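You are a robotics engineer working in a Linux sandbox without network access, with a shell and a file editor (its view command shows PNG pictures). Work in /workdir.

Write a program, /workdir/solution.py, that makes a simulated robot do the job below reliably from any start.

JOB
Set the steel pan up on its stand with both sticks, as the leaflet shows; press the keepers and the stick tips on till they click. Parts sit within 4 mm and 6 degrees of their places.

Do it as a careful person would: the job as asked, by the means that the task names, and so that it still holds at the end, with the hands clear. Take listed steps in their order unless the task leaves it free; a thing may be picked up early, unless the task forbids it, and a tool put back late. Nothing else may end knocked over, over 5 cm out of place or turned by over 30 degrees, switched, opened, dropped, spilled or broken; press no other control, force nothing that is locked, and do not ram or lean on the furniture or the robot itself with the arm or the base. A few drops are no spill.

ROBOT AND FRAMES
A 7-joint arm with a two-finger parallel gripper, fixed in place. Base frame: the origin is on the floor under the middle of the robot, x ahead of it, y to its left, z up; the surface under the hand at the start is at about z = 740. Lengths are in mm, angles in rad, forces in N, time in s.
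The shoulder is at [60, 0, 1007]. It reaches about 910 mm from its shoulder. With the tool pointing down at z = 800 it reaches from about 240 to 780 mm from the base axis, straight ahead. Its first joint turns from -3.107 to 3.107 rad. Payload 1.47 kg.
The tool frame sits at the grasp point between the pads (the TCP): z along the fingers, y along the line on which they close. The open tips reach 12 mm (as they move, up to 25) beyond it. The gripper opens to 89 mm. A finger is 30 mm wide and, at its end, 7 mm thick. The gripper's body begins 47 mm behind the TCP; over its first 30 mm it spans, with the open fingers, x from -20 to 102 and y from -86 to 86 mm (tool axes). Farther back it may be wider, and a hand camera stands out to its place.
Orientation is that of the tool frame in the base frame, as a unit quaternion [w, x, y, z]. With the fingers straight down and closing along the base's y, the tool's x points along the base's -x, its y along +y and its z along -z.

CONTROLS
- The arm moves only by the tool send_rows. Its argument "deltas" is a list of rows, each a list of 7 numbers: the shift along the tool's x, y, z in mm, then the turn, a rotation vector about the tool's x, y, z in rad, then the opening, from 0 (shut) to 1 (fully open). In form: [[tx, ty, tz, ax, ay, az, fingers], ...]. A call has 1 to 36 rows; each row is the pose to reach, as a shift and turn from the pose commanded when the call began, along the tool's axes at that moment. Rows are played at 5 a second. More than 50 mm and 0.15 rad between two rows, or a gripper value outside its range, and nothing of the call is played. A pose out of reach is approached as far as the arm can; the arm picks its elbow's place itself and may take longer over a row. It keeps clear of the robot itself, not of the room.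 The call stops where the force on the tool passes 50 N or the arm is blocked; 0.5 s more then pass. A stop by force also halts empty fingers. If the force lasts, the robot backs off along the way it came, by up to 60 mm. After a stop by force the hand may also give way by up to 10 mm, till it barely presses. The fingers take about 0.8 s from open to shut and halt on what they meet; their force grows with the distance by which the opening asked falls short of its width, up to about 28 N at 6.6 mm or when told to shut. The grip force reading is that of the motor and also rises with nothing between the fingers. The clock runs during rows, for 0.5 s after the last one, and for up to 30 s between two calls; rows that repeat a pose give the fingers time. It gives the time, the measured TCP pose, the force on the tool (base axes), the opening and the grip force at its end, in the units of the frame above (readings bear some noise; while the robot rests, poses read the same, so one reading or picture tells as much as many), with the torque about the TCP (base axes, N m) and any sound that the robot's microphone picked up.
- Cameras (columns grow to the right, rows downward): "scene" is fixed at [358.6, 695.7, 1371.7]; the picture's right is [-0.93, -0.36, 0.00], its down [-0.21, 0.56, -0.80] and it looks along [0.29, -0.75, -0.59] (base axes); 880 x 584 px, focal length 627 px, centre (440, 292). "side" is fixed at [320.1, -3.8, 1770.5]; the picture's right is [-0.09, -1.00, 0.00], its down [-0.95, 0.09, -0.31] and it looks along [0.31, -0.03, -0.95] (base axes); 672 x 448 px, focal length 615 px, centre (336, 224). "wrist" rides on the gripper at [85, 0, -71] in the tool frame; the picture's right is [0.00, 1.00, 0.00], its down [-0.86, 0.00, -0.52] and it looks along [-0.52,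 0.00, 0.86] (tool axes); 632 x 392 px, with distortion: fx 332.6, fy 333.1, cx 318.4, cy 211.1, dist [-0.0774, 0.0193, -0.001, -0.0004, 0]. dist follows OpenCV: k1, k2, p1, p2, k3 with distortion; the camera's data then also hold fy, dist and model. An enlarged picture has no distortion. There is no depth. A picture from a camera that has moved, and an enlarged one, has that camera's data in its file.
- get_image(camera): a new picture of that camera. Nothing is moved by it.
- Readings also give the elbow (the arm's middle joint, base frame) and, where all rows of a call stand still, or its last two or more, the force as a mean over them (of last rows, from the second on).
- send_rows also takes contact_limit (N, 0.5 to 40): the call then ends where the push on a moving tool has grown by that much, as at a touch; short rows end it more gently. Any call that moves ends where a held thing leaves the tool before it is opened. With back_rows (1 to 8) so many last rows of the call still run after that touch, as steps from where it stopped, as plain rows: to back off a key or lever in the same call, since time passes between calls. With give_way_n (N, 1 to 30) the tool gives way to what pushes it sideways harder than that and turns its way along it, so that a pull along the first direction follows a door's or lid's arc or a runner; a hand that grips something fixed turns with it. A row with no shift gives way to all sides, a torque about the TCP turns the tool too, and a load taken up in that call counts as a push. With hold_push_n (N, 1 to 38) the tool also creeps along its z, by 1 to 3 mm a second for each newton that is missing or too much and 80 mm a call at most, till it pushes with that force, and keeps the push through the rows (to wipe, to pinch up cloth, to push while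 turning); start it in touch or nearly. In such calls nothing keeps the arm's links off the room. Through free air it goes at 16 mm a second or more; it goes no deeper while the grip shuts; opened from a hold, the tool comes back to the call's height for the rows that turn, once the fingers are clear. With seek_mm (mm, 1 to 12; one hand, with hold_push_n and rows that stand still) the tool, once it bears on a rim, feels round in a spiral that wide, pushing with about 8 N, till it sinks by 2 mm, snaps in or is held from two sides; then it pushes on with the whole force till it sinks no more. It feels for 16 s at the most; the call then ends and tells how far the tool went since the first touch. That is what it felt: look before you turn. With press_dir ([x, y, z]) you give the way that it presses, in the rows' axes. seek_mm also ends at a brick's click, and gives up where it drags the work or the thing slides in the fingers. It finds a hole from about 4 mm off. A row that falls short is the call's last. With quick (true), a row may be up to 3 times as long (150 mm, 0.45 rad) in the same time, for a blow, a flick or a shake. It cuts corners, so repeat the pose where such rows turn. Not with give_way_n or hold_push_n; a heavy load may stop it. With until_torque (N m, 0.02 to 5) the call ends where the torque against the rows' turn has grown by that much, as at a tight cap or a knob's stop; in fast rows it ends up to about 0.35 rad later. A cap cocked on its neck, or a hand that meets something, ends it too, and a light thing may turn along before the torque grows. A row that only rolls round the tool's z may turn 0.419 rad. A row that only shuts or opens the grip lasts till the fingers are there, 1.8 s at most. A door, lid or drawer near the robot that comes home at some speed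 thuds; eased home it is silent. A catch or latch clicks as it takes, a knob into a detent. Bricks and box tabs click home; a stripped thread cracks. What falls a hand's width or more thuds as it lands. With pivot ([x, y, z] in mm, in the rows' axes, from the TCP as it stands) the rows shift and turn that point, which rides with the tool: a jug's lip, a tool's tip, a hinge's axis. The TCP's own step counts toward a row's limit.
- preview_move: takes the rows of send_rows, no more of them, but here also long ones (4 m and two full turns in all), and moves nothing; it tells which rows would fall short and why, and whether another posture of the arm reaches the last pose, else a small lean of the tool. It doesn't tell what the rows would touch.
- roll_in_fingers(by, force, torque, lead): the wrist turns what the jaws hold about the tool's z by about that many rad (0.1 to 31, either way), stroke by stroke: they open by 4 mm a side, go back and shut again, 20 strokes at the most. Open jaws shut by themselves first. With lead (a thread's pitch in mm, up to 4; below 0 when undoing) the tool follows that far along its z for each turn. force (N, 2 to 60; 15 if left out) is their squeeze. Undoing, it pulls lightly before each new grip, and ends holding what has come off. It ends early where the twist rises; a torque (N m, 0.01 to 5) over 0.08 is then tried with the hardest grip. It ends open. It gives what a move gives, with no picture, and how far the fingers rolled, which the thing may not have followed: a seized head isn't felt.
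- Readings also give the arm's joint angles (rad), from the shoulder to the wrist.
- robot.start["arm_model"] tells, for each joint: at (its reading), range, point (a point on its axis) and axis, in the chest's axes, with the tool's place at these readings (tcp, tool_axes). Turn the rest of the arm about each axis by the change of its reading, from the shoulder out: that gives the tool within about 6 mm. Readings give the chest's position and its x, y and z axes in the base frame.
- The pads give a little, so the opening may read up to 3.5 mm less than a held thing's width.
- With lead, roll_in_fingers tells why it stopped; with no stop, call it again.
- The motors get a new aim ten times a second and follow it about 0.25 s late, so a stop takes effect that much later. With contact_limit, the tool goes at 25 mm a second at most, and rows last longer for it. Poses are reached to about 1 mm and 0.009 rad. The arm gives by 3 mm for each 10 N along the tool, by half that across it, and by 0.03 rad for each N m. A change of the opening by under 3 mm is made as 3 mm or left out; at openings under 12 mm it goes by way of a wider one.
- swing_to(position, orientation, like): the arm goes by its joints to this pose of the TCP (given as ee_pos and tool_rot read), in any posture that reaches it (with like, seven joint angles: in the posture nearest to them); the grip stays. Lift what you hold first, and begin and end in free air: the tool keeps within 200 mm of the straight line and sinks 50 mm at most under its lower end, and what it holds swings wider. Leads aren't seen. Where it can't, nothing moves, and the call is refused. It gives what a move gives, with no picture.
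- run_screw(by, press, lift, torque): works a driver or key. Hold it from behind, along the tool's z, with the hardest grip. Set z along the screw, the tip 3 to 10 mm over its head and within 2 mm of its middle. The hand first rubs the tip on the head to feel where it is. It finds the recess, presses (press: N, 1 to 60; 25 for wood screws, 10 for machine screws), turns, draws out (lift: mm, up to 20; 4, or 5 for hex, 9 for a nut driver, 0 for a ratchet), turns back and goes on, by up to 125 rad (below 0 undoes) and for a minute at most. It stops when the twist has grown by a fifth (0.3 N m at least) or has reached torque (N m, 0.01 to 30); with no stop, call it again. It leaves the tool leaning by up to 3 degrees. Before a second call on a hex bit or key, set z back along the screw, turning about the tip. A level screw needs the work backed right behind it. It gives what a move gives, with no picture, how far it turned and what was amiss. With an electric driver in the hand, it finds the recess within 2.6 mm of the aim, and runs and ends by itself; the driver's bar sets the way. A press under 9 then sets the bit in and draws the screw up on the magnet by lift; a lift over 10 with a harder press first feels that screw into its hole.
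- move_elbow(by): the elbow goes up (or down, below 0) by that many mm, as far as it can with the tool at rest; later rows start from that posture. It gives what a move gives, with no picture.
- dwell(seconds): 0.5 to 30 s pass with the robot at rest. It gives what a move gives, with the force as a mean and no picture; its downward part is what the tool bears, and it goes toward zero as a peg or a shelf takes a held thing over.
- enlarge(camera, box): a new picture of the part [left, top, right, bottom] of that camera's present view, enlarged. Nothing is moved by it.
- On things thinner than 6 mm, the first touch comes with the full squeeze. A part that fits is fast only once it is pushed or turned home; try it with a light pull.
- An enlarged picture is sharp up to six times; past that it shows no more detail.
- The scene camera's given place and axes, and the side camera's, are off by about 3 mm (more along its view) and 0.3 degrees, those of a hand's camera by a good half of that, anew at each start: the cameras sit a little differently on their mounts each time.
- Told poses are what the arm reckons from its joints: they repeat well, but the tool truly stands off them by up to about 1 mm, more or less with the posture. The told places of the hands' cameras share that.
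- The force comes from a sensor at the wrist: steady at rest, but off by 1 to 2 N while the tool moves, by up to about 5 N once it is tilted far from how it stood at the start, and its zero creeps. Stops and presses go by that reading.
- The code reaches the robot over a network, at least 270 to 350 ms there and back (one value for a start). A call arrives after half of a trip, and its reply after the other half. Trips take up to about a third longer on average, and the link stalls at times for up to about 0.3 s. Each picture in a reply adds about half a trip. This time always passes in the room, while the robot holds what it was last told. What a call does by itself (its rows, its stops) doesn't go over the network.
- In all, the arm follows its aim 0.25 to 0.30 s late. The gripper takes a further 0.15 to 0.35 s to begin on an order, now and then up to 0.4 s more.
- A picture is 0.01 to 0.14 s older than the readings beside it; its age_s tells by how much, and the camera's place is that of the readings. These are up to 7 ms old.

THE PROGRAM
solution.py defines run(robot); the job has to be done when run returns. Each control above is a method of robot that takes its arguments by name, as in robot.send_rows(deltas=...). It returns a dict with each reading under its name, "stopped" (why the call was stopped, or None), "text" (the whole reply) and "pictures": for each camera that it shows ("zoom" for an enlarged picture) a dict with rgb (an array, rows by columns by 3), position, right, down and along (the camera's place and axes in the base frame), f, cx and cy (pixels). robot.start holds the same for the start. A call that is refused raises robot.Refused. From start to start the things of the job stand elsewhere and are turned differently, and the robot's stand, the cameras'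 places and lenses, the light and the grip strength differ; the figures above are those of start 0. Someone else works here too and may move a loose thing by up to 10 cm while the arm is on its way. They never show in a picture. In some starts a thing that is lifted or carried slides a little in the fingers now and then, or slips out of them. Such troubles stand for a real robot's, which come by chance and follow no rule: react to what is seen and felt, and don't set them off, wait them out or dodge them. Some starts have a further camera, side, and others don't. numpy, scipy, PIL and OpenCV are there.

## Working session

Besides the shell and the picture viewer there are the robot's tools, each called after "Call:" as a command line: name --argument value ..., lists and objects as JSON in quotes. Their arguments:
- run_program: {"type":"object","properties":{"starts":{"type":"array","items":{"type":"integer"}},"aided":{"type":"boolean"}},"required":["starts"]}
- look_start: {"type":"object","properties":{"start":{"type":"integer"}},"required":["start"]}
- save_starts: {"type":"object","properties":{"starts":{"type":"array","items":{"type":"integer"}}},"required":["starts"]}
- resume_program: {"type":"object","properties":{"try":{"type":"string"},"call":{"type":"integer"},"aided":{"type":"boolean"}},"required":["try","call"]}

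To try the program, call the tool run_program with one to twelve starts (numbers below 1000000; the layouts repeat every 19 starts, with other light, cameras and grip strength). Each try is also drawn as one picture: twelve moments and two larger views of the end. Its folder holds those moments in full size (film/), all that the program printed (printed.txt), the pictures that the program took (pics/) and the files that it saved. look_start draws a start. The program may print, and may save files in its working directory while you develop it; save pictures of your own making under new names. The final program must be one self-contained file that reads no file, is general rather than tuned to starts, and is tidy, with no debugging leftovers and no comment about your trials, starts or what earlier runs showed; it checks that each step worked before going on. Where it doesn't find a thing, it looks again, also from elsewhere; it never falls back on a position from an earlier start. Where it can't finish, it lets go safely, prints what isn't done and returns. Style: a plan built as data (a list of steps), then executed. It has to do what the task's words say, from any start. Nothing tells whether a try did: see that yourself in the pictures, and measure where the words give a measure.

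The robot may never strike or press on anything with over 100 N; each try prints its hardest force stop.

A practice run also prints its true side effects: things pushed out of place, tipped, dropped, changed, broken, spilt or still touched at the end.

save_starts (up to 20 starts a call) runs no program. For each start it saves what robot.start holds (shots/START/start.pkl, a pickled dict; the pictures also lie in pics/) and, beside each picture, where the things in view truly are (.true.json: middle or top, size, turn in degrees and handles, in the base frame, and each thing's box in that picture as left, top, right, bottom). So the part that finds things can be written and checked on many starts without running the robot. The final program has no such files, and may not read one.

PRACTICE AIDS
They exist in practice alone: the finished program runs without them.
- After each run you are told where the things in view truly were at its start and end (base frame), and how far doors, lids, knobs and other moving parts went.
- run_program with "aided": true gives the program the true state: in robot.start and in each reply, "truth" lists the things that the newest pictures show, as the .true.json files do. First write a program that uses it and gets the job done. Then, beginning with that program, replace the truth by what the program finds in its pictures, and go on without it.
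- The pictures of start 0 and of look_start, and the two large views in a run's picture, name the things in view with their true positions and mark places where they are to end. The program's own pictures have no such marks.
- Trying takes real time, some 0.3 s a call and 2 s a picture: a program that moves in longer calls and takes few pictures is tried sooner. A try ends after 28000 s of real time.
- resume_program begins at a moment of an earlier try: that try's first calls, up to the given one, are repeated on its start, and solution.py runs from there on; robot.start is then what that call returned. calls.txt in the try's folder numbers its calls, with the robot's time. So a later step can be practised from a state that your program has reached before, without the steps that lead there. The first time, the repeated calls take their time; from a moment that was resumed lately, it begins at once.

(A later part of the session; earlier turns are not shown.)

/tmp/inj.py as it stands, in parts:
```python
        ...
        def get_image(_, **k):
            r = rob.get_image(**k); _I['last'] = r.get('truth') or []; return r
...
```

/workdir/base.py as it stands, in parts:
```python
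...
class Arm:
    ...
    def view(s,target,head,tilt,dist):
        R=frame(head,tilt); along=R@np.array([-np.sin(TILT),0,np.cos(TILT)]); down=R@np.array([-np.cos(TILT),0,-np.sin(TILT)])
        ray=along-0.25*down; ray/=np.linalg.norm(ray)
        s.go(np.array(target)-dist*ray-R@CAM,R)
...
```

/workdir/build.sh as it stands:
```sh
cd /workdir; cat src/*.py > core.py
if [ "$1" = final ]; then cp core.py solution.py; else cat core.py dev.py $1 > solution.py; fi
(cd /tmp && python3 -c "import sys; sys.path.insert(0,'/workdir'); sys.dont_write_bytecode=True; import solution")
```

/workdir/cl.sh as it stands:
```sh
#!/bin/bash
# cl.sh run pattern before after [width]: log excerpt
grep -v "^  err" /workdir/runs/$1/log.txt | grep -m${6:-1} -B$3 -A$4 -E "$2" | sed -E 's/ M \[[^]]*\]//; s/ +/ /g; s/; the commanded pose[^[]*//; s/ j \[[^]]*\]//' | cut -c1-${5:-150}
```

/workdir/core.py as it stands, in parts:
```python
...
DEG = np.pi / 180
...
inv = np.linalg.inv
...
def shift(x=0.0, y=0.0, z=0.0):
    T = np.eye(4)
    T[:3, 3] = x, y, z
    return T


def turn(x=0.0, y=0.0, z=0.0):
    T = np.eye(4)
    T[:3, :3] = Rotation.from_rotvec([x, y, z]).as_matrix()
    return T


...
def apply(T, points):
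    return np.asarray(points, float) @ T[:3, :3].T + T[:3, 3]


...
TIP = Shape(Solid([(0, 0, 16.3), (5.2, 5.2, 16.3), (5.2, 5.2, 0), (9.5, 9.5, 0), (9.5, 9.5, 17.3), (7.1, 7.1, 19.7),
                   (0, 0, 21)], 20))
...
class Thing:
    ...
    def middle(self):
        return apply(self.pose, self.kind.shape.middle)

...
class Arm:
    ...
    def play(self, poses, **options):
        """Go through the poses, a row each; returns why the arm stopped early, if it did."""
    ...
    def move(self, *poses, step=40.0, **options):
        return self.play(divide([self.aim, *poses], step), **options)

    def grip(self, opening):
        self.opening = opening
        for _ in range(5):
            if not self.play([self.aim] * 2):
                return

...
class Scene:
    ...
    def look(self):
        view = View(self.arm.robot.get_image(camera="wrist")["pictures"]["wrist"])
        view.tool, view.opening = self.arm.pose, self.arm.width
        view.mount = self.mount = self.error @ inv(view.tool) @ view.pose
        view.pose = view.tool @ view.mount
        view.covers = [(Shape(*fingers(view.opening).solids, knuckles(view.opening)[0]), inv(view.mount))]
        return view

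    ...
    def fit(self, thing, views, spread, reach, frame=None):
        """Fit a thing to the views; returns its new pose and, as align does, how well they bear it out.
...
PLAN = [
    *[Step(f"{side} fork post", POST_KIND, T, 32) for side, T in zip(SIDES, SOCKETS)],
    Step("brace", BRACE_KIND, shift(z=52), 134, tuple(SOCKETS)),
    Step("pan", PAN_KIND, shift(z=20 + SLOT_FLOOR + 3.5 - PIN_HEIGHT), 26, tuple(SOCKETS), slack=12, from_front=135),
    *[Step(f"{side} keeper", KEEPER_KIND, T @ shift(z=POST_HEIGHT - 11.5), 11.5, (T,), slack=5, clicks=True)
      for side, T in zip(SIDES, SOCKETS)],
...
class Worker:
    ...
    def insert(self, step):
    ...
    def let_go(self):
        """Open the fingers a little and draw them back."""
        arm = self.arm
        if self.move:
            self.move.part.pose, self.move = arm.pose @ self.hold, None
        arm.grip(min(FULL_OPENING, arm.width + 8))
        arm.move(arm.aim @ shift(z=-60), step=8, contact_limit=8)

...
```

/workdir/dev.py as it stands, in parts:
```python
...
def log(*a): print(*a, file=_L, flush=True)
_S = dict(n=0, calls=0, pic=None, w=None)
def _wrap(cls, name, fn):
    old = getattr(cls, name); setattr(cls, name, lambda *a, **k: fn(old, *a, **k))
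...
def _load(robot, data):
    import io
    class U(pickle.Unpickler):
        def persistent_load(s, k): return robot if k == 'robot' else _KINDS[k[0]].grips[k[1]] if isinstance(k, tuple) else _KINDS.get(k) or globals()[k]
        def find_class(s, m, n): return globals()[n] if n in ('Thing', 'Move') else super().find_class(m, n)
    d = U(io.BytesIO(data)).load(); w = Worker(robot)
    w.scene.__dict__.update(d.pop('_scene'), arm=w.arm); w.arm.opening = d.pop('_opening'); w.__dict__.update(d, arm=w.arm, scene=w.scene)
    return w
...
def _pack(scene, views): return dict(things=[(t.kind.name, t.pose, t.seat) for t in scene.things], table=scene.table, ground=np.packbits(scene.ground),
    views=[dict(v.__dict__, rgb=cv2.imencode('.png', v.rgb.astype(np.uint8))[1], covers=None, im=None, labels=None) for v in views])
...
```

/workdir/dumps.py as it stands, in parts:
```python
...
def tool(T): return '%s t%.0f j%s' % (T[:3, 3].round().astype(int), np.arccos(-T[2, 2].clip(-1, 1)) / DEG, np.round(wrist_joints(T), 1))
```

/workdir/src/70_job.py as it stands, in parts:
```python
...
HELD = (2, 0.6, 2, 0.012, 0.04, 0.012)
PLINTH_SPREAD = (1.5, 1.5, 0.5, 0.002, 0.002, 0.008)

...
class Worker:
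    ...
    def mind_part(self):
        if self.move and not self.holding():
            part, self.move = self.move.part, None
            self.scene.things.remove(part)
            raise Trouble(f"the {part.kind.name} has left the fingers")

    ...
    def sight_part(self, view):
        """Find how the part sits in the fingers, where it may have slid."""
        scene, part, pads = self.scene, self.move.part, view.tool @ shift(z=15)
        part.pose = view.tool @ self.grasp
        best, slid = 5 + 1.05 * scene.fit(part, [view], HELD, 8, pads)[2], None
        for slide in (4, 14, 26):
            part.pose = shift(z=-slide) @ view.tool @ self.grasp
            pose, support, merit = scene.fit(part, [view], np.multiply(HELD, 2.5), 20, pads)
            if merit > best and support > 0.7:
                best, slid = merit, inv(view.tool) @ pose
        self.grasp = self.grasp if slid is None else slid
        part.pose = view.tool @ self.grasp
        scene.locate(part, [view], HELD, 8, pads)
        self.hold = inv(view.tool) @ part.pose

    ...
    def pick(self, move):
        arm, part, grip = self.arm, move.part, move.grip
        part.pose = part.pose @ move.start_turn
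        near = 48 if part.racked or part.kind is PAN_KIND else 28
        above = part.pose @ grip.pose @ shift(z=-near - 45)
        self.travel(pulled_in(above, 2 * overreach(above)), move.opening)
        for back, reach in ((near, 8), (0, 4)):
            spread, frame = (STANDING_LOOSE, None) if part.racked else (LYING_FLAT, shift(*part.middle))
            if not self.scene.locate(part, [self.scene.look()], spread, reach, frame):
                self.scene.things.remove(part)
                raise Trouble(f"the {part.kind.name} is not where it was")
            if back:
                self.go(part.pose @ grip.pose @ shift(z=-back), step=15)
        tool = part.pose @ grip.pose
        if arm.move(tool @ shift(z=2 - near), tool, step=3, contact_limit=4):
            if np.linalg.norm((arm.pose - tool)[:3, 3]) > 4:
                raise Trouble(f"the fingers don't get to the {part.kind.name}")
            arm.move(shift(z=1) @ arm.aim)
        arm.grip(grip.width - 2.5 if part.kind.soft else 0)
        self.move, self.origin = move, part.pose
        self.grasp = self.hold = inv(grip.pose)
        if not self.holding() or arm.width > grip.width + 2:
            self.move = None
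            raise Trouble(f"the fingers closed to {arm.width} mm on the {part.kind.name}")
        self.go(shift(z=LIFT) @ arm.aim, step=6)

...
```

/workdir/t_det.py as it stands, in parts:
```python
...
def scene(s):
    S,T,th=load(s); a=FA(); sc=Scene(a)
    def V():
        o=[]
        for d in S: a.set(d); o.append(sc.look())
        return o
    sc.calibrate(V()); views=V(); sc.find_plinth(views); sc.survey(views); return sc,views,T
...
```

```bash
cd /workdir; cat tiptest.py; cat mkresume.sh; ls runs | tr '\n' ' '; grep -n -i "soft\|squash\|oval" src_v1/*.py | head -20
```

```text
_Z = []
def zoom(w, cam, P, r):
    pic = w.arm.robot.get_image(camera=cam)["pictures"][cam]; v = View(pic); c = np.clip(v.project(P)[0], r, v.size - r)
    z = w.arm.robot.enlarge(camera=cam, box=[int(c[0]-r), int(c[1]-r), int(c[0]+r), int(c[1]+r)])["pictures"]["zoom"]
    _Z.append(cv2.resize(np.asarray(z["rgb"])[..., ::-1], (260, 260), interpolation=cv2.INTER_AREA))
    n = 6; rows = _Z + [np.zeros_like(_Z[0])] * (-len(_Z) % n)
    cv2.imwrite('zoom.png', np.vstack([np.hstack(rows[i:i + n]) for i in range(0, len(rows), n)]))
def trial(w, step, ask, tight, top=22):
    arm = w.arm; og = Arm.grip
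    Arm.grip = lambda s, o: og(s, ask if o == 15.5 else o)
    part, grip, et = w.choose(step); w.pick(part, grip); Arm.grip = og; log('R ask', ask, 'then', tight, 'width', arm.width)
    w.travel(shift(z=step.depth + HOVER + 8) @ w.scene.plinth.pose @ step.seat @ et @ inv(w.hold))
    w.sight_part = lambda v: setattr(w.part, 'pose', v.tool @ w.hold)
    mouth, home = w.line_up(step, et); P = apply(w.scene.plinth.pose @ step.seat, [0, 0, 20]); del w.sight_part
    out = []
    for z in range(20, -30, -3):
        arm.play(divide([arm.aim, shift(z=z) @ home], 1.5)); arm.aim = shift(z=z) @ home
        out.append('%.1f:%.1fN w%.1f%s' % ((arm.pose - home)[2, 3], arm.force[2], arm.width, ' SNAP' * arm.clicked))
        if tight is not None and arm.force[2] > 2:
            arm.grip(tight); arm.aim = shift(z=z) @ home; tight = None; out.append('tight %.1fN w%.1f' % (arm.force[2], arm.width))
        if arm.force[2] > top or arm.pose[2, 3] < home[2, 3] - 5: break
    log('R', ' | '.join(out))
    zoom(w, 'wrist', P, 60)
    arm.move(shift(z=-1) @ arm.pose)
    w.part = None; arm.grip(26.5); zoom(w, 'wrist', P, 60); part.seat = step.seat; part.pose = w.scene.plinth.pose @ step.seat
    arm.move(arm.aim @ shift(z=-50), step=8); zoom(w, 'wrist', P, 60); arm.clicked = False
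    return part
#!/bin/bash
# mkresume.sh runs/xxx N test.py : dev build with state N embedded as _DATA, test.py defines run()
cd /workdir
python3 - "$1" "$2" <<'PY' > /tmp/state.py
import sys,base64
d=open('%s/state%03d.pkl'%(sys.argv[1],int(sys.argv[2])),'rb').read()
print("import base64,zlib\n_DATA=zlib.decompress(base64.b64decode(%r))"%base64.b64encode(__import__('zlib').compress(d)).decode())
PY
cat /tmp/state.py $3 > /tmp/extra.py; bash build.sh /tmp/extra.py
002_start0 003_start0 004_start0 005_start0 006_start0 007_start0 008_start0 009_start20 009_start21 009_start22 009_start23 009_start24 009_start25 009_start26 009_start27 009_start28 009_start29 009_start30 009_start31 010_start0 011_start0 012_start1 012_start2 013_start2 014_start2 015_start2 016_start10 016_start11 016_start12 016_start3 016_start4 016_start5 016_start6 016_start7 016_start8 016_start9 017_start9 018_start9 019_start9 020_start11 020_start12 020_start13 020_start14 020_start15 020_start16 020_start17 020_start18 020_start3 020_start5 020_start6 020_start7 021_start14 021_start17 021_start6 022_start0 022_start1 022_start2 023_start1 024_start2 025_start2 026_start2 027_start2 028_start2 029_start2 030_start2 031_start2 032_start2 033_start3 033_start4 033_start5 034_start32 034_start33 034_start34 034_start35 034_start36 034_start37 src_v1/30_parts.py:65:    soft: bool = False
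src_v1/30_parts.py:81:TIP_KIND = Kind("stick tip", TIP, ("orange",), ALL_ROUND, 19, [shift(z=28) @ hand()], soft=True)
src_v1/70_job.py:58:        return self.arm.width > (self.arm.opening + 0.6 if kind.soft else kind.width * 0.6)
src_v1/70_job.py:118:        arm.grip(kind.width - 2.5 if kind.soft else 0)
src_v1/70_job.py:176:        """Grip hard a soft part that has found its place, and push it on; returns how far short of home it ends."""
src_v1/70_job.py:187:            short = self.lower(mouth, home, 4 if step.kind.soft else 14 if number else 8)
src_v1/70_job.py:188:            if step.kind.soft and short < step.depth - 1:
```

```bash
cd /workdir; for r in $(ls -d runs/01[0-9]_*); do if grep -q -i "tiptest\|width" $r/printed.txt 2>/dev/null; then echo "== $r"; head -20 $r/printed.txt | cut -c1-200; fi; done | head -80
```

```text
== runs/010_start0
Traceback (most recent call last):
  File "solution.py", line 928, in run
    worker.perform(step)
    ~~~~~~~~~~~~~~^^^^^^
  File "solution.py", line 938, in <lambda>
    old = getattr(cls, name); setattr(cls, name, lambda *a, **k: fn(old, *a, **k))
                                                                 ~~^^^^^^^^^^^^^^
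  File "solution.py", line 975, in f
    try: return old(s, *a, **k)
                ~~~^^^^^^^^^^^^
  File "solution.py", line 919, in perform
    self.pick(part, grip)
    ~~~~~~~~~^^^^^^^^^^^^
  File "solution.py", line 938, in <lambda>
    old = getattr(cls, name); setattr(cls, name, lambda *a, **k: fn(old, *a, **k))
                                                                 ~~^^^^^^^^^^^^^^
== runs/016_start6
pan: the pan doesn't go in
pan: the pan doesn't go in
right keeper: the right keeper doesn't go in
right keeper: the right keeper doesn't go in
right keeper: the right keeper doesn't go in
left keeper: the pose is out of reach
Traceback (most recent call last):
  File "solution.py", line 1035, in achieve
    self.perform(step)
    ~~~~~~~~~~~~^^^^^^
  File "solution.py", line 1063, in <lambda>
    old = getattr(cls, name); setattr(cls, name, lambda *a, **k: fn(old, *a, **k))
                                                                 ~~^^^^^^^^^^^^^^
  File "solution.py", line 1143, in f
    return old(s, *a, **k)
  File "solution.py", line 1063, in <lambda>
    old = getattr(cls, name); setattr(cls, name, lambda *a, **k: fn(old, *a, **k))
                                                                 ~~^^^^^^^^^^^^^^
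  File "solution.py", line 1100, in f
    try: return old(s, *a, **k)
```

```bash
cd /workdir; for r in 012_start1 012_start2 013_start2 014_start2 015_start2; do echo "== $r"; grep -E "^R " runs/$r/log.txt | cut -c1-700; done; grep -E "PERFORM.*tip" -A40 runs/012_start2/log.txt | grep -E " mv |SHORT|TROU" | sed -E 's/ M \[[^]]*\]//; s/ +/ /g' | cut -c1-140 | head -30
```

```text
== 012_start1
== 012_start2
== 013_start2
== 014_start2
R home [ 557.67 -126.7   907.2 ] hold [0.5  0.04 0.4  0.02 0.   0.01]
R [558.2, -126.7, 912.2] [-0.51, -0.08, -3.98] [-0.45, -0.01, 0.01]
R 0 0 short 3.4 [1.1 0.4 3.4]
R -1.5 0 short 2.9 [-1.5 -0.5  2.9]
R -3 0 short 1.9 [-2.8  0.5  1.9]
R 0 0 short 3.1 [-1.  -0.2  3.1]
R 0 -1.5 short 3.3 [ 0.7 -1.9  3.3]
R 0 1.5 short 3.5 [0.4 2.  3.5]
R -1.5 1.5 short 2.7 [-1.7  1.5  2.7]
R -1.5 -1.5 short 2.9 [-1.3 -1.6  2.9]
R 1.5 0 short 3.4 [1.3 0.3 3.4]
R -2 0 short 2.8 [-1.5  0.1  2.8]
R -2 -0.7 short 2.8 [-1.7 -0.5  2.8]
R 0 0 short 3.2 [-0.1 -0.1  3.2]
R hold [-0.03  0.05  0.62  0.02  0.01  0.01]
== 015_start2
R home [ 557.5  -126.65  907.23] hold [0.32 0.04 0.39 0.02 0.   0.01]
R 0 0 short 20.2
R   short 18.0 F [-0.3  -0.12  3.99] contact from post axis [-13.58 -10.11   0.04]
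R   short 11.8 F [-0.15  0.34  1.89] contact from post axis [-4.43 -2.21  0.01]
R   short 6.6 F [-0.3   0.14  2.4 ] contact from post axis [-1.06 16.94 -0.03]
R 1 0 short 3.4
R 1 1 short 3.5
R 2 2 short 3.9
R 0 -2 short 3.0
R 2 -2 short 3.3
R 0 3 short 3.6
R 0 -3 short 3.0
 mv 410s [530.9, 186.8, 841.4] F [-0.4, 0.1, 0.6] w 36.8 0.0 
 mv 412s [531.6, 188.2, 796.2] F [-0.1, 0.0, 0.9] w 36.8 0.0 
 mv 415s [531.4, 187.6, 768.2] F [-0.1, -0.1, 0.8] w 36.8 0.1 
 mv 417s [531.3, 187.7, 768.3] F [-0.3, 0.1, 1.0] w 17.6 3.7 
 mv 419s [531.7, 188.2, 806.7] F [-0.4, -0.3, 0.7] w 17.6 3.5 
 mv 426s [544.6, -183.2, 938.1] F [-0.7, 0.1, 0.7] w 17.6 3.9 
 mv 428s [545.1, -184.4, 930.5] F [-0.9, -0.5, 0.7] w 18.4 4.6 
 mv 432s [545.7, -185.3, 911.4] F [-0.5, 0.0, 2.0] w 18.9 8.4 stopped in row 15: touch 
 SHORT 8.2
 mv 434s [545.7, -185.3, 911.3] F [-0.6, -0.2, 0.7] w 26.9 0.2 
 mv 437s [542.3, -186.0, 970.9] F [-0.5, 0.2, 0.5] w 26.9 0.0 
 mv 440s [546.2, -185.1, 941.9] F [-0.5, -0.3, 0.8] w 0.0 22.7 
 mv 452s [639.7, 249.9, 840.0] F [-0.4, 0.1, 0.6] w 36.8 0.0 
 mv 454s [639.6, 251.1, 794.9] F [-0.5, -0.2, 1.0] w 36.8 0.0 
 mv 458s [640.1, 250.0, 766.8] F [-0.5, 0.0, 0.8] w 36.8 0.0 
 mv 460s [640.1, 250.1, 767.1] F [-0.7, -0.1, 1.0] w 17.3 5.0 
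 mv 462s [639.9, 250.4, 805.5] F [-0.7, 0.1, 0.5] w 17.3 5.9 
 mv 466s [512.7, 109.9, 937.7] F [-0.8, 0.0, 0.7] w 17.3 5.9 
 mv 469s [514.2, 110.3, 930.3] F [-0.4, 0.1, 0.6] w 18.4 8.0 
 mv 473s [515.5, 109.6, 916.6] F [-0.5, -0.1, 0.7] w 18.9 9.4 stopped in row 13: touch 
 SHORT 12.4
 mv 474s [513.7, 109.7, 929.9] F [-0.5, 0.1, 0.5] w 18.9 9.4 
 mv 479s [515.7, 109.6, 911.8] F [-0.9, 0.0, 0.9] w 18.9 9.8 stopped in row 14: touch 
 SHORT 7.6
 mv 481s [514.3, 109.7, 911.8] F [-0.5, -0.1, 0.6] w 27.2 0.1 
 mv 484s [517.0, 108.3, 971.8] F [-0.5, 0.1, 0.2] w 27.2 0.1 
```

```bash
cd /workdir; cat > /tmp/t2.py <<'E'
def truth(w, tag):
    r = w.arm.robot.get_image(camera="wrist")
    for t in r['truth']:
        if t['name'].endswith('stick tip') or t['name'].endswith('pan stick'):
            c = np.array(t['centre'], float)
            if np.linalg.norm(c - w.arm.pose[:3, 3]) < 130: log('R', tag, t['name'], c, 'in tool', apply(inv(w.arm.pose), c).round(1), {k: v for k, v in t.items() if k not in ('name', 'centre', 'box')})
_sp = Worker.sight_part
def _sp2(s, view):
    _sp(s, view); truth(s, 'held'); log('R est', s.move.part.middle.round(1), apply(s.hold, TIP.middle).round(1), 'axis', s.move.part.pose[:3, 2].round(2))
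Worker.sight_part = _sp2
_lo = Worker.lower
def _lo2(s, *a):
    r = _lo(s, *a); truth(s, 'lowered'); return r
Worker.lower = _lo2
_pu = Worker.push_on
def _pu2(s, *a):
    r = _pu(s, *a); truth(s, 'pushed'); return r
Worker.push_on = _pu2
def run(robot):
    w = _load(robot, _DATA); _S['n'] = 0
    truth(w, 'start')
    w.insert(PLAN[8]); w.let_go(); truth(w, 'end')
E
bash mkresume.sh runs/034_start33 168 /tmp/t2.py; cat slides.py | head -30
```

```text
import re,sys,glob,numpy as np
for d in sorted(sum([glob.glob('runs/%s_start*'%r) for r in sys.argv[1:]],[])):
    out=[]; ins=None; 
    for l in open(d+'/log.txt'):
        if l.startswith('INSERT'): ins=l.split(' cpu')[0][7:]; first=True; out.append('.')
        if l.startswith(('CHECK','RECOVER')): ins=None
        if ins and 'left the tool' in l and 'thud' in l or ins and 'left the tool' in l and ' w 0.0' in l: out.append('[%s OUT]'%ins)
        m=re.match(r'  see \[\d+\] ([a-z ]+) (OK|NO) \[([^]]*)\] \[([^]]*)\]',l)
        if ins and m and ins.endswith(m[1]) and first:
            first=False; v=np.array(m[3].split(),float)
            if abs(v[2])>2.6 or m[2]=='NO': out.append('[%s %s z%.0f]'%(ins[-6:],m[2],v[2]))
    print(d[5:],''.join(out))
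```

Call:
resume_program --try "034_start33" --call 168 --aided true

```text
start 33: the program ran to its end; ended at 431 s after 15 calls; force stops 0; side effects: none; picture: runs/035_start33/film.png
truly, at the start (base frame, mm): steel pan plinth middle [577.0, -26.0, 766.0], turned -93.0 degrees; yellow fork post middle [710.0, 392.0, 835.0], turned -94.0 degrees; pan stick middle [701.0, 267.0, 819.0], turned -94.0 degrees; yellow fork post middle [706.0, 332.0, 835.0], turned -94.0 degrees; pan stick middle [698.0, 212.0, 819.0], turned -94.0 degrees; green brace middle [757.0, -75.0, 746.0], turned -121.0 degrees; steel pan middle [603.0, -374.0, 791.0], turned -1.0 degrees; black keeper middle [628.0, 356.0, 748.0], turned -89.0 degrees; orange stick tip middle [482.0, 205.0, 750.0], turned -83.0 degrees; black keeper middle [627.0, 301.0, 748.0], turned -119.0 degrees; orange stick tip middle [524.0, 225.0, 750.0], turned -95.0 degrees; post holder middle [704.0, 302.0, 758.0], turned -94.0 degrees
truly, at the end (base frame, mm): steel pan plinth middle [577.0, -26.0, 766.0], turned -93.0 degrees; yellow fork post middle [584.0, 86.0, 843.0], turned -93.0 degrees; pan stick middle [548.0, 123.0, 827.0], turned -153.0 degrees; yellow fork post middle [571.0, -138.0, 843.0], turned -93.0 degrees; pan stick middle [531.0, -172.0, 827.0], turned -93.0 degrees; green brace middle [578.0, -27.0, 798.0], turned -93.0 degrees; steel pan middle [577.0, -24.0, 869.0], turned 87.0 degrees; black keeper middle [571.0, -138.0, 923.0], turned 87.0 degrees; orange stick tip middle [531.0, -172.0, 890.0], turned -101.0 degrees; black keeper middle [584.0, 86.0, 923.0], turned -93.0 degrees; orange stick tip middle [524.0, 225.0, 750.0], turned -95.0 degrees
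```

```bash
cd /workdir; grep -v "^  err" runs/035_start33/log.txt | sed -E 's/ M \[[^]]*\]//; s/ +/ /g; s/ j \[[^]]*\]//' | grep -v -E "see.*(plinth|stick OK)" | cut -c1-220
```

```text
 mv 404s [483.5, 205.7, 806.3] F [0.0, 0.2, 0.2] w 18.1 3.0 
R start pan stick [548. 123. 828.] in tool [ 14.5 103.8 -22. ] {'size': [10.0, 10.0, 135.0], 'yaw': -153.0, 'tilt': 0, 'foot_top_z': [760.0, 895.0]}
R start orange stick tip [482. 205. 789.] in tool [-1.7 -0.1 17.3] {'size': [19.0, 19.0, 21.0], 'yaw': -83.0, 'tilt': 0, 'foot_top_z': [778.0, 799.0]}
R start orange stick tip [524. 225. 750.] in tool [44.6 3.7 56.4] {'size': [19.0, 19.0, 21.0], 'yaw': -95.0, 'tilt': 0, 'foot_top_z': [740.0, 761.0]}
STATE 1 insert
INSERT right stick tip cpu 1
 route [[357, 145, 806], [465, -147, 941], [531, -171, 941]] gap 11
 mv 410s [531.2, -171.1, 941.1] F [0.1, 0.2, 0.2] w 18.1 2.8 
 see [1] stick tip OK [-1.6 0.2 -1.4] [ 0. 0.1 -0. ] sup 1.00 col 0.97 at [ 529.5 -171.1 911.7]
 HELD 1 stick tip 1.00/12 1.00/14 0.50/0 0.59/5 
R held pan stick [ 531. -172. 827.] in tool [ 0. 1.3 114.1] {'size': [10.0, 10.0, 135.0], 'yaw': -93.0, 'tilt': 0, 'foot_top_z': [760.0, 895.0]}
R held orange stick tip [ 530. -171. 923.] in tool [-1.1 -0.3 18.1] {'size': [19.0, 19.0, 21.0], 'yaw': -101.0, 'tilt': 0, 'foot_top_z': [913.0, 934.0]}
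R est [ 529.6 -171.2 922.2] [-1.5 -0.2 18.9] axis [ 0.01 -0. 1. ]
 mv 414s [533.8, -170.9, 934.4] F [0.1, 0.0, -0.3] w 18.1 2.7 
 see [2] stick tip OK [-1.9 -0.1 -0.9] [ 0.1 1.3 -0. ] sup 1.00 col 0.98 at [ 532.1 -171.5 905.5]
 HELD 2 stick tip 1.00/13 1.00/16 0.44/-3 0.51/0 
R held pan stick [ 531. -172. 827.] in tool [ -3.1 0. 107.4] {'size': [10.0, 10.0, 135.0], 'yaw': -93.0, 'tilt': 0, 'foot_top_z': [760.0, 895.0]}
R held orange stick tip [ 532. -172. 917.] in tool [-2. 0.6 17.4] {'size': [19.0, 19.0, 21.0], 'yaw': -101.0, 'tilt': 0, 'foot_top_z': [906.0, 927.0]}
R est [ 532.3 -171.4 916. ] [-1.6 0.1 18.4] axis [0.02 0.01 1. ]
 mv 419s [533.1, -171.5, 917.2] F [-0.2, 0.2, -0.2] w 18.9 4.3 stopped in row 13: touch 
 SHORT 9.5
R lowered pan stick [ 532. -172. 832.] in tool [-3. 0.1 85.2] {'size': [10.0, 10.0, 135.0], 'yaw': -93.0, 'tilt': 1, 'foot_top_z': [765.0, 900.0]}
R lowered orange stick tip [ 532. -172. 900.] in tool [-1.6 0.2 17.2] {'size': [19.0, 19.0, 21.0], 'yaw': -101.0, 'tilt': 1, 'foot_top_z': [889.0, 911.0]}
 mv 421s [532.3, -171.1, 917.4] F [0.1, 0.4, 0.0] w 18.9 25.8 
 mv 425s [532.4, -171.6, 907.0] F [-0.3, 0.5, 1.5] w 18.9 26.8 stopped in row 13: touch ['heard: snap']
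 PUSHED True -0.7
R pushed pan stick [ 531. -172. 827.] in tool [-3.8 -0.5 79.9] {'size': [10.0, 10.0, 135.0], 'yaw': -93.0, 'tilt': 0, 'foot_top_z': [760.0, 895.0]}
R pushed orange stick tip [ 532. -172. 890.] in tool [-1. 0.2 17. ] {'size': [19.0, 19.0, 21.0], 'yaw': -101.0, 'tilt': 2, 'foot_top_z': [879.0, 900.0]}
 mv 427s [531.7, -171.0, 906.6] F [0.3, 0.1, 0.1] w 27.3 0.1 
 mv 430s [530.8, -170.9, 966.4] F [0.3, 0.2, 0.3] w 27.3 0.0 
R end orange stick tip [ 531. -172. 890.] in tool [-1.9 1.1 76.4] {'size': [19.0, 19.0, 21.0], 'yaw': -101.0, 'tilt': 1, 'foot_top_z': [879.0, 900.0]}
```

```bash
cd /workdir; grep -H "SLID" runs/0[23]*/log.txt | sed -E 's/runs.//; s/.log.txt: *HELD//; s/ +/ /g' | cut -c1-150
```

```text
033_start4 19 brace 0.93/111 0.99/122 0.98/122 0.66/47 SLID [-2.51 1. 3.15 0.01 0.04 0. ]
034_start32 24 pan 0.99/153 0.99/166 0.99/153 0.63/40 SLID [-0.58 -0.62 -0.04 -0.02 -0. 0. ]
034_start33 56 stick tip 1.00/10 1.00/16 0.49/-1 0.49/-0 SLID [-4.35 0.23 2.78 0. 0.05 -0. ]
034_start33 74 stick tip 1.00/11 1.00/21 1.00/18 0.45/-3 SLID [ 0.73 -0.07 2.15 -0. -0.08 -0. ]
034_start34 19 brace 0.90/100 0.99/116 0.98/122 0.87/78 SLID [-3.82 -0.05 6.3 -0. 0.06 0.01]
034_start34 42 stick 0.88/15 0.92/16 0.96/21 0.87/13 SLID [-3.97 0.37 11.9 0. 0.02 0. ]
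034_start35 60 stick tip 1.00/11 1.00/19 0.50/0 0.53/2 SLID [ 1.2 0.05 1.61 -0. -0.09 -0. ]
034_start36 57 stick tip 1.00/12 1.00/19 1.00/13 0.52/1 SLID [ 1.08 0.01 0.54 0.01 -0.07 0. ]
034_start37 50 stick 0.93/13 1.00/17 0.96/22 0.87/14 SLID [-4.05 0.37 13.41 0. -0.02 0. ]
```

```bash
cd /workdir; python3 slides.py 016 020 021 034 | grep "\["; ./cl.sh 034_start34 "HELD 42" 3 22 170 | grep -v plinth; ./cl.sh 034_start37 "HELD 50" 3 16 170 | grep -v plinth; ./cl.sh 034_start34 "HELD 19" 3 26 170 | grep -v -E "plinth|fork"
```

```text
016_start3 ....[pan  OUT].........
020_start14 .[right fork post  OUT].
020_start6 .[right fork post  OUT].
021_start14 ....[pan OK z-4]......[left stick tip OUT].[ck tip NO z0]
021_start17 ...[brace OUT]........
021_start6 ....[pan OK z-9]......
 mv 307s [546.8, -174.4, 924.4] F [0.2, 0.2, -0.4] w 10.1 28.5 
 see [42] stick OK [ 0.6 -0. 0.1] [-0. -0.2 -0. ] sup 0.96 col 0.86 at [ 548.7 -173.5 787.3]
 HELD 42 stick 0.88/15 0.92/16 0.96/21 0.87/13 SLID [-3.97 0.37 11.9 0. 0.02 0. ]
 mv 310s [549.4, -173.5, 937.5] F [0.2, -0.1, -0.5] w 10.1 28.6 
 see [43] stick OK [-1.6 0.9 0.2] [ 0.1 0.9 -0. ] sup 0.87 col 0.89 at [ 546. -175.1 800.5]
 HELD 43 stick 0.87/18 0.94/18 0.90/14 0.86/16 
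 mv 312s [549.0, -174.4, 936.9] F [0.5, -0.2, -0.3] w 10.1 28.1 
 see [44] stick OK [-1.3 0.5 0.3] [ 0.2 0.7 -0. ] sup 0.88 col 0.91 at [ 548.3 -175.3 800. ]
 HELD 44 stick 0.88/18 0.88/17 0.92/19 0.95/19 
 mv 319s [548.5, -174.2, 886.2] F [-0.1, 0.1, 2.4] w 10.1 28.1 
 SHORT -10.7
 mv 321s [548.2, -173.1, 885.5] F [0.6, 0.4, -0.4] w 17.6 0.1 
 mv 324s [540.7, -176.4, 944.2] F [0.6, 0.2, -0.8] w 17.6 0.0 
CHECK right stick cpu 23
 see [45] stick OK [-0.1 -0.5 0.7] [ 0.1 -0.1 0. ] sup 1.00 col 0.85 at [ 547.7 -174.5 760.7]
 SITS right stick True [-0.1 -0.5 0.7] [ 0.1 -0.1 0. ]
STATE 136 perform
PERFORM left stick cpu 23
 chose grip 1 cost 9 [713. 265. 877.] tilt 8 cam +0.1 over 0 -> seat [586. 120. 885.] tilt 8 cam +0.1 j [0.2 0.8 1. ] over 0
PICK cpu 24
 route [[541, -176, 989], [701, 259, 989], [701, 259, 969]] gap 19
 mv 372s [546.8, -191.9, 924.3] F [0.2, -0.1, 0.3] w 9.9 28.2 
 see [50] stick OK [0.1 0.2 0.2] [ 0.1 -0. 0. ] sup 0.96 col 0.84 at [ 544.5 -194.2 785.7]
 HELD 50 stick 0.93/13 1.00/17 0.96/22 0.87/14 SLID [-4.05 0.37 13.41 0. -0.02 0. ]
 mv 375s [548.0, -191.9, 937.8] F [-0.1, -0.2, 0.2] w 9.9 27.7 
 see [51] stick OK [0.1 0.4 0.6] [ 0. -0.4 0. ] sup 1.00 col 0.93 at [ 547.4 -192.3 799.6]
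 HELD 51 stick 1.00/19 0.91/16 0.93/17 0.92/18 
 mv 382s [548.8, -192.1, 885.5] F [0.1, -0.2, 0.3] w 9.9 27.5 
 SHORT -12.7
 mv 383s [548.9, -192.1, 885.8] F [0.0, -0.3, 0.4] w 17.7 0.0 
 mv 387s [541.4, -197.1, 944.7] F [0.2, -0.2, 0.3] w 17.7 0.1 
CHECK right stick cpu 29
 see [52] stick OK [-0.1 -0.4 -0.1] [-0.1 0. 0. ] sup 1.00 col 0.71 at [ 547.7 -193.2 759.9]
 SITS right stick True [-0.1 -0.4 -0.1] [-0.1 0. 0. ]
STATE 154 perform
PERFORM left stick cpu 29
 chose grip 1 cost 8 [683. 243. 877.] tilt 8 cam +0.1 over 0 -> seat [528. 103. 885.] tilt 8 cam +0.1 j [0.1 0.7 0.8] over 0
 route [[678, -54, 974], [601, -58, 974]] gap 18
 mv 122s [601.0, -57.6, 974.3] F [0.3, -0.2, -0.8] w 23.9 27.5 
 see [19] brace OK [-0.3 0.3 1.7] [-0.1 0.6 -0.2] sup 0.95 col 0.92 at [604.8 -33.7 936.8]
 HELD 19 brace 0.90/100 0.99/116 0.98/122 0.87/78 SLID [-3.82 -0.05 6.3 -0. 0.06 0.01]
 mv 125s [600.3, -59.0, 972.8] F [0.6, 0.0, -1.1] w 23.9 27.8 
 see [20] brace OK [-0.3 0.4 2.1] [-0.1 0.8 -0.2] sup 0.97 col 0.92 at [604.3 -33.4 936.8]
 HELD 20 brace 0.97/119 0.98/124 0.94/118 0.81/87 
 mv 135s [600.2, -60.0, 823.3] F [0.4, -0.4, 0.2] w 23.9 27.9 stopped in row 24: touch 
 SHORT -4.7
 mv 137s [600.2, -60.1, 823.4] F [0.7, -0.5, 0.1] w 31.9 0.0 
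 mv 140s [603.3, -34.9, 878.5] F [0.6, -0.3, -0.5] w 31.9 0.1 
CHECK brace cpu 13
 see [21] brace OK [-1. 0.5 2.7] [-0. 0.2 -0.2] sup 0.99 col 0.96 at [603.8 -33.4 794.7]
 SITS brace True [-1. 0.5 2.7] [-0. 0.2 -0.2]
STATE 58 perform
PERFORM pan cpu 13
 chose grip 0 cost 7 [ 555. -325. 833.] tilt 0 cam +0.0 over 0 -> seat [ 570. -122. 910.] tilt 0 cam +0.0 j [0. 1. 0.1] over 0
PICK cpu 13
 route [[534, -45, 926], [496, -287, 926], [555, -325, 926]] gap 22
 mv 145s [555.4, -324.6, 925.8] F [0.4, -0.1, -0.3] w 19.9 0.1 
 see [22] pan OK [-0.9 -2.8 0.1] [-0. -0. -0.1] sup 0.96 col 0.98 at [ 621.1 -391.6 740.6]
 mv 147s [552.5, -327.5, 880.7] F [0.6, 0.4, -0.2] w 19.9 0.1 
 see [23] pan OK [-0.2 -0. -0.3] [-0.1 -0. 0.1] sup 0.95 col 0.98 at [ 620.9 -391.5 740.3]
```

```bash
cd /workdir; ls runs/034_start34/pics | sed -n '40,46p'; python3 - <<'E'
import cv2,numpy as np
ims=[cv2.imread(f)[250:784,420:860] for f in ('runs/034_start34/o042.jpg','runs/034_start34/o043.jpg','runs/034_start37/o050.jpg','runs/034_start33/o056.jpg')]
cv2.imwrite('/tmp/a.png',np.hstack(ims))
E
```

```text
059_wrist.png
061_wrist.json
061_wrist.png
068_wrist.json
068_wrist.png
070_wrist.json
070_wrist.png
```

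View /tmp/a.png

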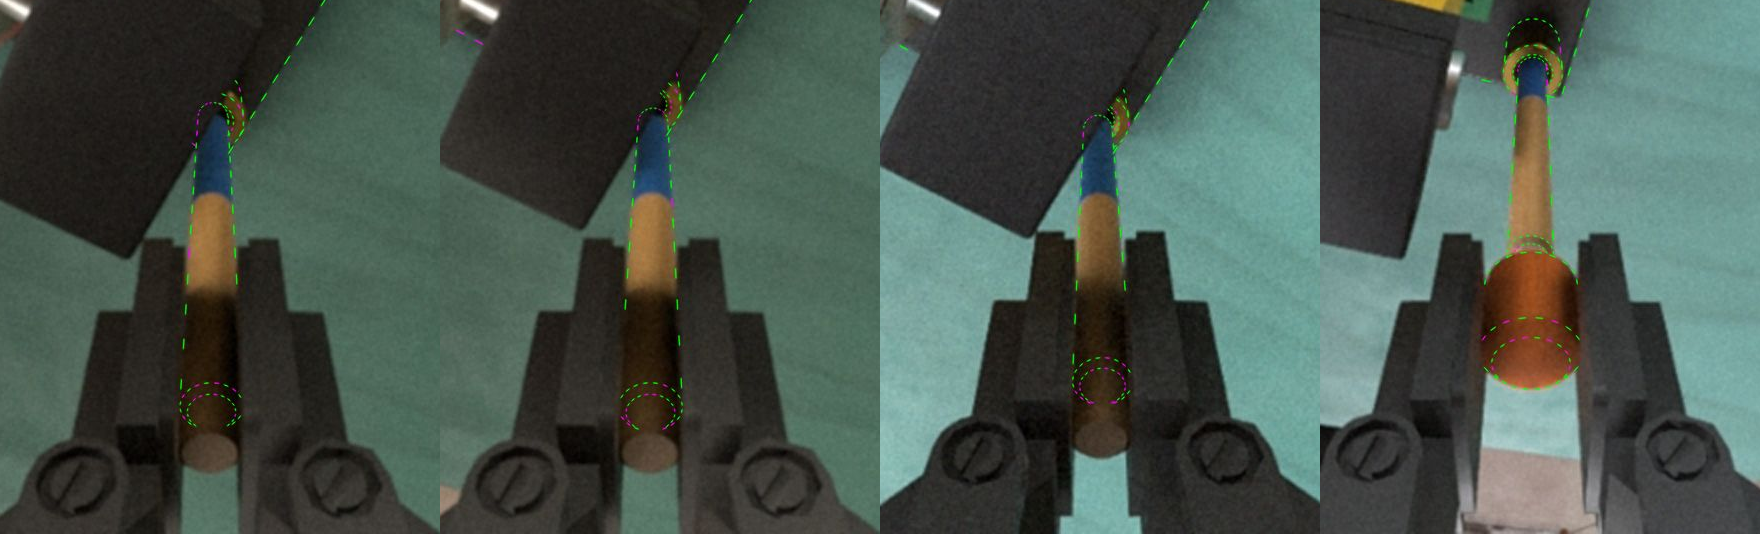

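```bash
cd /workdir; python3 - <<'E'
import glob,re,numpy as np
for f in sorted(glob.glob('runs/01[6-9]_*/log.txt')+glob.glob('runs/02*/log.txt')+glob.glob('runs/03[0-3]*/log.txt')):
    L=[l for l in open(f) if not l.startswith('  err')]; ins=None
    for i,l in enumerate(L):
        if l.startswith('INSERT'): ins=l.split(' cpu')[0][7:]
        if l.startswith('SET_DOWN'): ins='*'
        if l.startswith(('CHECK','RECOVER','PICK','INSPECT')): ins=None
        m=re.match(r'  see \[(\d+)\] ([a-z ]+) (OK|NO) \[([^]]*)\] \[([^]]*)\] (.*)',l)
        if ins and m and (ins.endswith(m[2]) or ins=='*'):
            v=np.array(m[4].split(),float); r=np.array(m[5].split(),float)
            if np.abs(v).max()>3.5 or m[3]=='NO' or np.abs(r).max()>4: print(f[5:-8],ins[-9:],m[1],m[2],m[3],v,r,m[6][:18])
E
```

```text
021_start14 pan 24 pan OK [-0.4  1.3 -3.7] [1.1 0.6 0.3] sup 0.99 col 0.97 
021_start14 pan 25 pan OK [-1.   1.4 -5. ] [0.6 1.  0.1] sup 0.99 col 0.97 
021_start14 stick tip 97 stick tip NO [-0.7  0.   0.1] [ 0.  -0.4  0. ] sup 0.69 col 0.26 
021_start14 stick tip 97 stick tip OK [-0.4 -1.   0.7] [ 0.7 -6.3  0. ] sup 0.96 col 0.33 
021_start6 pan 24 pan OK [-1.6  2.5 -8.8] [1.6 1.1 0.2] sup 0.96 col 0.97 
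024_start2 fork post 99 fork post OK [-3.2 -0.3 -4.2] [-0.3  1.5  0.1] sup 0.83 col 0.86 
024_start2 fork post 102 fork post OK [-4.9  1.1 -2.5] [ 0.6  1.9 -0.2] sup 0.89 col 0.83 
024_start2 fork post 106 fork post OK [-4.7  1.5 -0.6] [0.5 1.8 0.1] sup 0.82 col 0.81 
024_start2 fork post 110 fork post OK [-4.4  2.3 -2.2] [1.1 1.9 0. ] sup 0.87 col 0.83 
024_start2 fork post 112 fork post OK [-3.7  0.5  2.4] [ 0.1  1.3 -0. ] sup 0.83 col 0.81 
024_start2 fork post 113 fork post OK [-3.8  1.6  2.7] [0.4 1.1 0.1] sup 0.82 col 0.82 
024_start2 fork post 114 fork post OK [-3.9  0.9  3.1] [0.3 1.3 0. ] sup 0.84 col 0.78 
033_start3 * 63 keeper OK [-3.8 -0.6 -1.3] [-0.  -0.4  0. ] sup 0.95 col 0.92 
```

```bash
cd /workdir; python3 - <<'E'
def sub(f,a,b):
    s=open(f).read(); assert s.count(a)==1,(f,a,s.count(a)); open(f,'w').write(s.replace(a,b))
sub('src/70_job.py','''        best, slid = 5 + 1.05 * scene.fit(part, [view], HELD, 8, pads)[2], None
        for slide in (4, 14, 26):
            part.pose = shift(z=-slide) @ view.tool @ self.grasp
            pose, support, merit = scene.fit(part, [view], np.multiply(HELD, 2.5), 20, pads)
''','''        best, slid = 5 + 1.05 * scene.fit(part, [view], HELD, 8, pads)[2], None
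        level = shift(*pads[:3, 3]) @ turn(z=np.arctan2(-pads[0, 1], pads[1, 1]))
        for slide in (4, 14, 26):
            part.pose = shift(z=-slide) @ view.tool @ self.grasp
            pose, support, merit = scene.fit(part, [view], SLIDING, 20, level)
''')
sub('src/70_job.py','''PLINTH_SPREAD =''','''SLIDING = (0.6, 0.6, 5, 0.012, 0.06, 0.012)
PLINTH_SPREAD =''')
sub('src/70_job.py','''        arm.grip(grip.width - 2.5 if part.kind.soft else 0)
''','''        arm.grip(grip.width - 2.5 if part.kind.soft else 0)
        for _ in range(4):
            if part.kind.soft and not arm.opening + 0.6 < arm.width < grip.width + 1:
                arm.grip(arm.opening)
''')
E
cat > carry.py <<'E'

# ---- development only: carry parts about for longer, and record how they truly sit in the fingers
_C = dict(done=set(), last=[])
def _clook(old, s):
    rob = s.arm.robot
    class Tap:
        def get_image(_, **k):
            r = rob.get_image(**k); _C['last'] = r.get('truth') or []; return r
    s.arm.robot = Tap()
    try: return old(s)
    finally: s.arm.robot = rob
_wrap(Scene, 'look', _clook)
_NM = {'fork post': 'fork post', 'stick': 'pan stick', 'brace': 'brace', 'pan': 'steel pan', 'keeper': 'keeper', 'stick tip': 'stick tip'}
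def _csight(old, s, view):
    p = s.move.part; g0 = s.grasp; nominal = inv(s.move.grip.pose); ts = [t for t in _C['last'] if t['name'].endswith(_NM[p.kind.name])]
    t = min(ts, key=lambda t: np.linalg.norm(t['centre'] - apply(view.tool @ g0, p.kind.shape.middle)), default=None)
    old(s, view)
    if t:
        c0 = apply(view.tool @ nominal, p.kind.shape.middle); H = turn(z=np.arctan2(-view.tool[0, 1], view.tool[1, 1]))[:3, :3]
        log('  TRUE', view.n, p.kind.name, 'tooltilt %.0f' % (np.arccos(-view.tool[2, 2].clip(-1, 1)) / DEG), 'moved', ((t['centre'] - c0) @ H).round(1), 'tilt', t['tilt'], 'est', ((p.middle - c0) @ H).round(1), 'tilt %.0f' % (np.arccos(p.pose[2, 2].clip(-1, 1)) / DEG))
        d = _pack(s.scene, [view]); d['things'] = [x for x, o in zip(d['things'], s.scene.things) if o is not p]
        pickle.dump(dict(d, kind=p.kind.name, nominal=nominal, grasp=g0, truth=t), open('held%03d.pkl' % view.n, 'wb'))
_wrap(Worker, 'sight_part', _csight)
def _cinsert(old, s, step):
    if step.name not in _C['done']:
        _C['done'].add(step.name); A = s.arm.aim
        for leg in range(@LEGS@):
            stopped = s.arm.play([shift(12 * np.sin(a), 12 * (1 - np.cos(a)), 12 * (1 - np.cos(a))) @ A for a in np.linspace(0, 8 * np.pi, 37)[1:]])
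            s.mind_part(); s.sight_part(s.scene.look())
    return old(s, step)
_wrap(Worker, 'insert', _cinsert)
E
sed 's/@LEGS@/2/' carry.py > /tmp/c.py; bash build.sh /tmp/c.py
```

```text
(no output)
```

Call:
run_program --starts '[2,14,6,17]' --aided true

```text
start 2: the program ran to its end; ended at 601 s after 221 calls; force stops 0; side effects: none; picture: runs/036_start2/film.png
truly, at the start (base frame, mm): steel pan plinth middle [569.0, -32.0, 766.0], turned -83.0 degrees; yellow fork post middle [733.0, 338.0, 835.0], turned -93.0 degrees; pan stick middle [727.0, 213.0, 819.0], turned -93.0 degrees; yellow fork post middle [730.0, 278.0, 835.0], turned -93.0 degrees; pan stick middle [724.0, 159.0, 819.0], turned -93.0 degrees; green brace middle [717.0, -22.0, 746.0], turned -85.0 degrees; steel pan middle [625.0, -338.0, 791.0], turned 13.0 degrees; black keeper middle [542.0, 314.0, 748.0], turned -57.0 degrees; orange stick tip middle [640.0, 251.0, 750.0], turned -69.0 degrees; black keeper middle [655.0, 350.0, 748.0], turned -75.0 degrees; orange stick tip middle [531.0, 189.0, 750.0], turned -76.0 degrees
truly, at the end (base frame, mm): steel pan plinth middle [569.0, -32.0, 766.0], turned -83.0 degrees; yellow fork post middle [556.0, 79.0, 843.0], turned -83.0 degrees; pan stick middle [727.0, 213.0, 819.0], turned -93.0 degrees; yellow fork post middle [581.0, -144.0, 843.0], turned -83.0 degrees; pan stick middle [724.0, 159.0, 819.0], turned -93.0 degrees; green brace middle [569.0, -32.0, 798.0], turned -83.0 degrees; steel pan middle [569.0, -32.0, 869.0], turned 97.0 degrees; black keeper middle [581.0, -144.0, 923.0], turned 97.0 degrees; orange stick tip middle [640.0, 251.0, 750.0], turned -69.0 degrees; black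 keeper middle [638.0, 483.0, 751.0], turned 89.0 degrees; orange stick tip middle [531.0, 189.0, 750.0], turned -76.0 degrees
left keeper: the keeper has left the fingers
left keeper: the keeper can't be taken where it lies
left keeper: the keeper can't be taken where it lies
left keeper: the keeper or the plinth is nowhere to be seen
Not done: left keeper, right stick, left stick, right stick tip, left stick tip

start 14: the program ran to its end; ended at 595 s after 228 calls; force stops 0; side effects: none; picture: runs/036_start14/film.png
truly, at the start (base frame, mm): steel pan plinth middle [577.0, -26.0, 766.0], turned -93.0 degrees; yellow fork post middle [710.0, 392.0, 835.0], turned -94.0 degrees; pan stick middle [701.0, 267.0, 819.0], turned -94.0 degrees; yellow fork post middle [706.0, 332.0, 835.0], turned -94.0 degrees; pan stick middle [698.0, 212.0, 819.0], turned -94.0 degrees; green brace middle [757.0, -75.0, 746.0], turned -121.0 degrees; steel pan middle [603.0, -374.0, 791.0], turned -1.0 degrees; black keeper middle [628.0, 356.0, 748.0], turned -89.0 degrees; orange stick tip middle [482.0, 205.0, 750.0], turned -83.0 degrees; black keeper middle [627.0, 301.0, 748.0], turned -119.0 degrees; orange stick tip middle [524.0, 225.0, 750.0], turned -95.0 degrees
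truly, at the end (base frame, mm): steel pan plinth middle [577.0, -26.0, 766.0], turned -93.0 degrees; yellow fork post middle [584.0, 86.0, 843.0], turned -93.0 degrees; pan stick middle [547.0, 124.0, 827.0], turned -156.0 degrees; yellow fork post middle [571.0, -139.0, 843.0], turned -93.0 degrees; pan stick middle [532.0, -172.0, 827.0], turned -93.0 degrees; green brace middle [578.0, -26.0, 798.0], turned -93.0 degrees; steel pan middle [577.0, -26.0, 869.0], turned 86.0 degrees; black keeper middle [571.0, -138.0, 923.0], turned 87.0 degrees; orange stick tip middle [531.0, -172.0, 890.0], turned -86.0 degrees; black keeper middle [584.0, 86.0, 923.0], turned -93.0 degrees; orange stick tip middle [547.0, 123.0, 889.0], turned 176.0 degrees
Done.

start 6: the program ran to its end; ended at 693 s after 286 calls; force stops 0; side effects: none; picture: runs/036_start6/film.png
truly, at the start (base frame, mm): steel pan plinth middle [605.0, -30.0, 766.0], turned -77.0 degrees; yellow fork post middle [712.0, 414.0, 835.0], turned -93.0 degrees; pan stick middle [706.0, 290.0, 819.0], turned -93.0 degrees; yellow fork post middle [709.0, 354.0, 835.0], turned -93.0 degrees; pan stick middle [703.0, 235.0, 819.0], turned -93.0 degrees; green brace middle [776.0, -30.0, 746.0], turned -86.0 degrees; steel pan middle [611.0, -366.0, 791.0], turned 25.0 degrees; black keeper middle [563.0, 416.0, 748.0], turned -109.0 degrees; orange stick tip middle [591.0, 282.0, 750.0], turned -112.0 degrees; black keeper middle [609.0, 337.0, 748.0], turned -63.0 degrees; orange stick tip middle [516.0, 182.0, 750.0], turned -126.0 degrees
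truly, at the end (base frame, mm): steel pan plinth middle [605.0, -30.0, 766.0], turned -77.0 degrees; yellow fork post middle [579.0, 79.0, 843.0], turned -77.0 degrees; pan stick middle [534.0, 106.0, 827.0], turned -137.0 degrees; yellow fork post middle [630.0, -139.0, 843.0], turned -77.0 degrees; pan stick middle [600.0, -183.0, 827.0], turned -77.0 degrees; green brace middle [605.0, -30.0, 798.0], turned -77.0 degrees; steel pan middle [604.0, -28.0, 869.0], turned 103.0 degrees; black keeper middle [579.0, 79.0, 923.0], turned 103.0 degrees; orange stick tip middle [534.0, 106.0, 889.0], turned 169.0 degrees; black keeper middle [630.0, -139.0, 923.0], turned 103.0 degrees; orange stick tip middle [600.0, -183.0, 889.0], turned -158.0 degrees
Done.

start 17: the program ran to its end; ended at 1193 s after 513 calls; force stops 0; side effects: none; picture: runs/036_start17/film.png
truly, at the start (base frame, mm): steel pan plinth middle [635.0, -51.0, 766.0], turned -92.0 degrees; yellow fork post middle [740.0, 370.0, 835.0], turned -104.0 degrees; pan stick middle [710.0, 248.0, 819.0], turned -104.0 degrees; yellow fork post middle [725.0, 311.0, 835.0], turned -104.0 degrees; pan stick middle [697.0, 195.0, 819.0], turned -104.0 degrees; green brace middle [772.0, -43.0, 746.0], turned -89.0 degrees; steel pan middle [661.0, -369.0, 791.0], turned 14.0 degrees; black keeper middle [550.0, 316.0, 748.0], turned -127.0 degrees; orange stick tip middle [468.0, 173.0, 750.0], turned -119.0 degrees; black keeper middle [542.0, 224.0, 748.0], turned -68.0 degrees; orange stick tip middle [519.0, 145.0, 750.0], turned -78.0 degrees
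truly, at the end (base frame, mm): steel pan plinth middle [635.0, -51.0, 766.0], turned -92.0 degrees; yellow fork post middle [639.0, 62.0, 843.0], turned -92.0 degrees; pan stick middle [787.0, 293.0, 753.0], turned -68.0 degrees; yellow fork post middle [632.0, -163.0, 843.0], turned -91.0 degrees; pan stick middle [592.0, -197.0, 828.0], turned -94.0 degrees; green brace middle [635.0, -50.0, 798.0], turned -92.0 degrees; steel pan middle [635.0, -51.0, 869.0], turned 88.0 degrees; black keeper middle [632.0, -163.0, 923.0], turned 89.0 degrees; orange stick tip middle [468.0, 173.0, 750.0], turned -119.0 degrees; black keeper middle [639.0, 62.0, 923.0], turned -92.0 degrees; orange stick tip middle [519.0, 145.0, 750.0], turned -78.0 degrees
right fork post: the fork post has left the fingers
pan: the pan is not where it was
right keeper: the keeper has left the fingers
left stick: the stick has left the fingers
left stick: the stick can't be taken where it lies
left stick: the stick can't be taken where it lies
left stick: the stick can't be taken where it lies
left stick: the stick can't be taken where it lies
left stick: the stick can't be taken where it lies
left stick: the stick can't be taken where it lies
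left stick: the stick can't be taken where it lies
left stick: the stick can't be taken where it lies
left stick: the stick can't be taken where it lies
left stick: the stick can't be taken where it lies
left stick: the stick can't be taken where it lies
left stick: the stick can't be taken where it lies
left stick: the stick can't be taken where it lies
Not done: left stick, right stick tip, left stick tip
```

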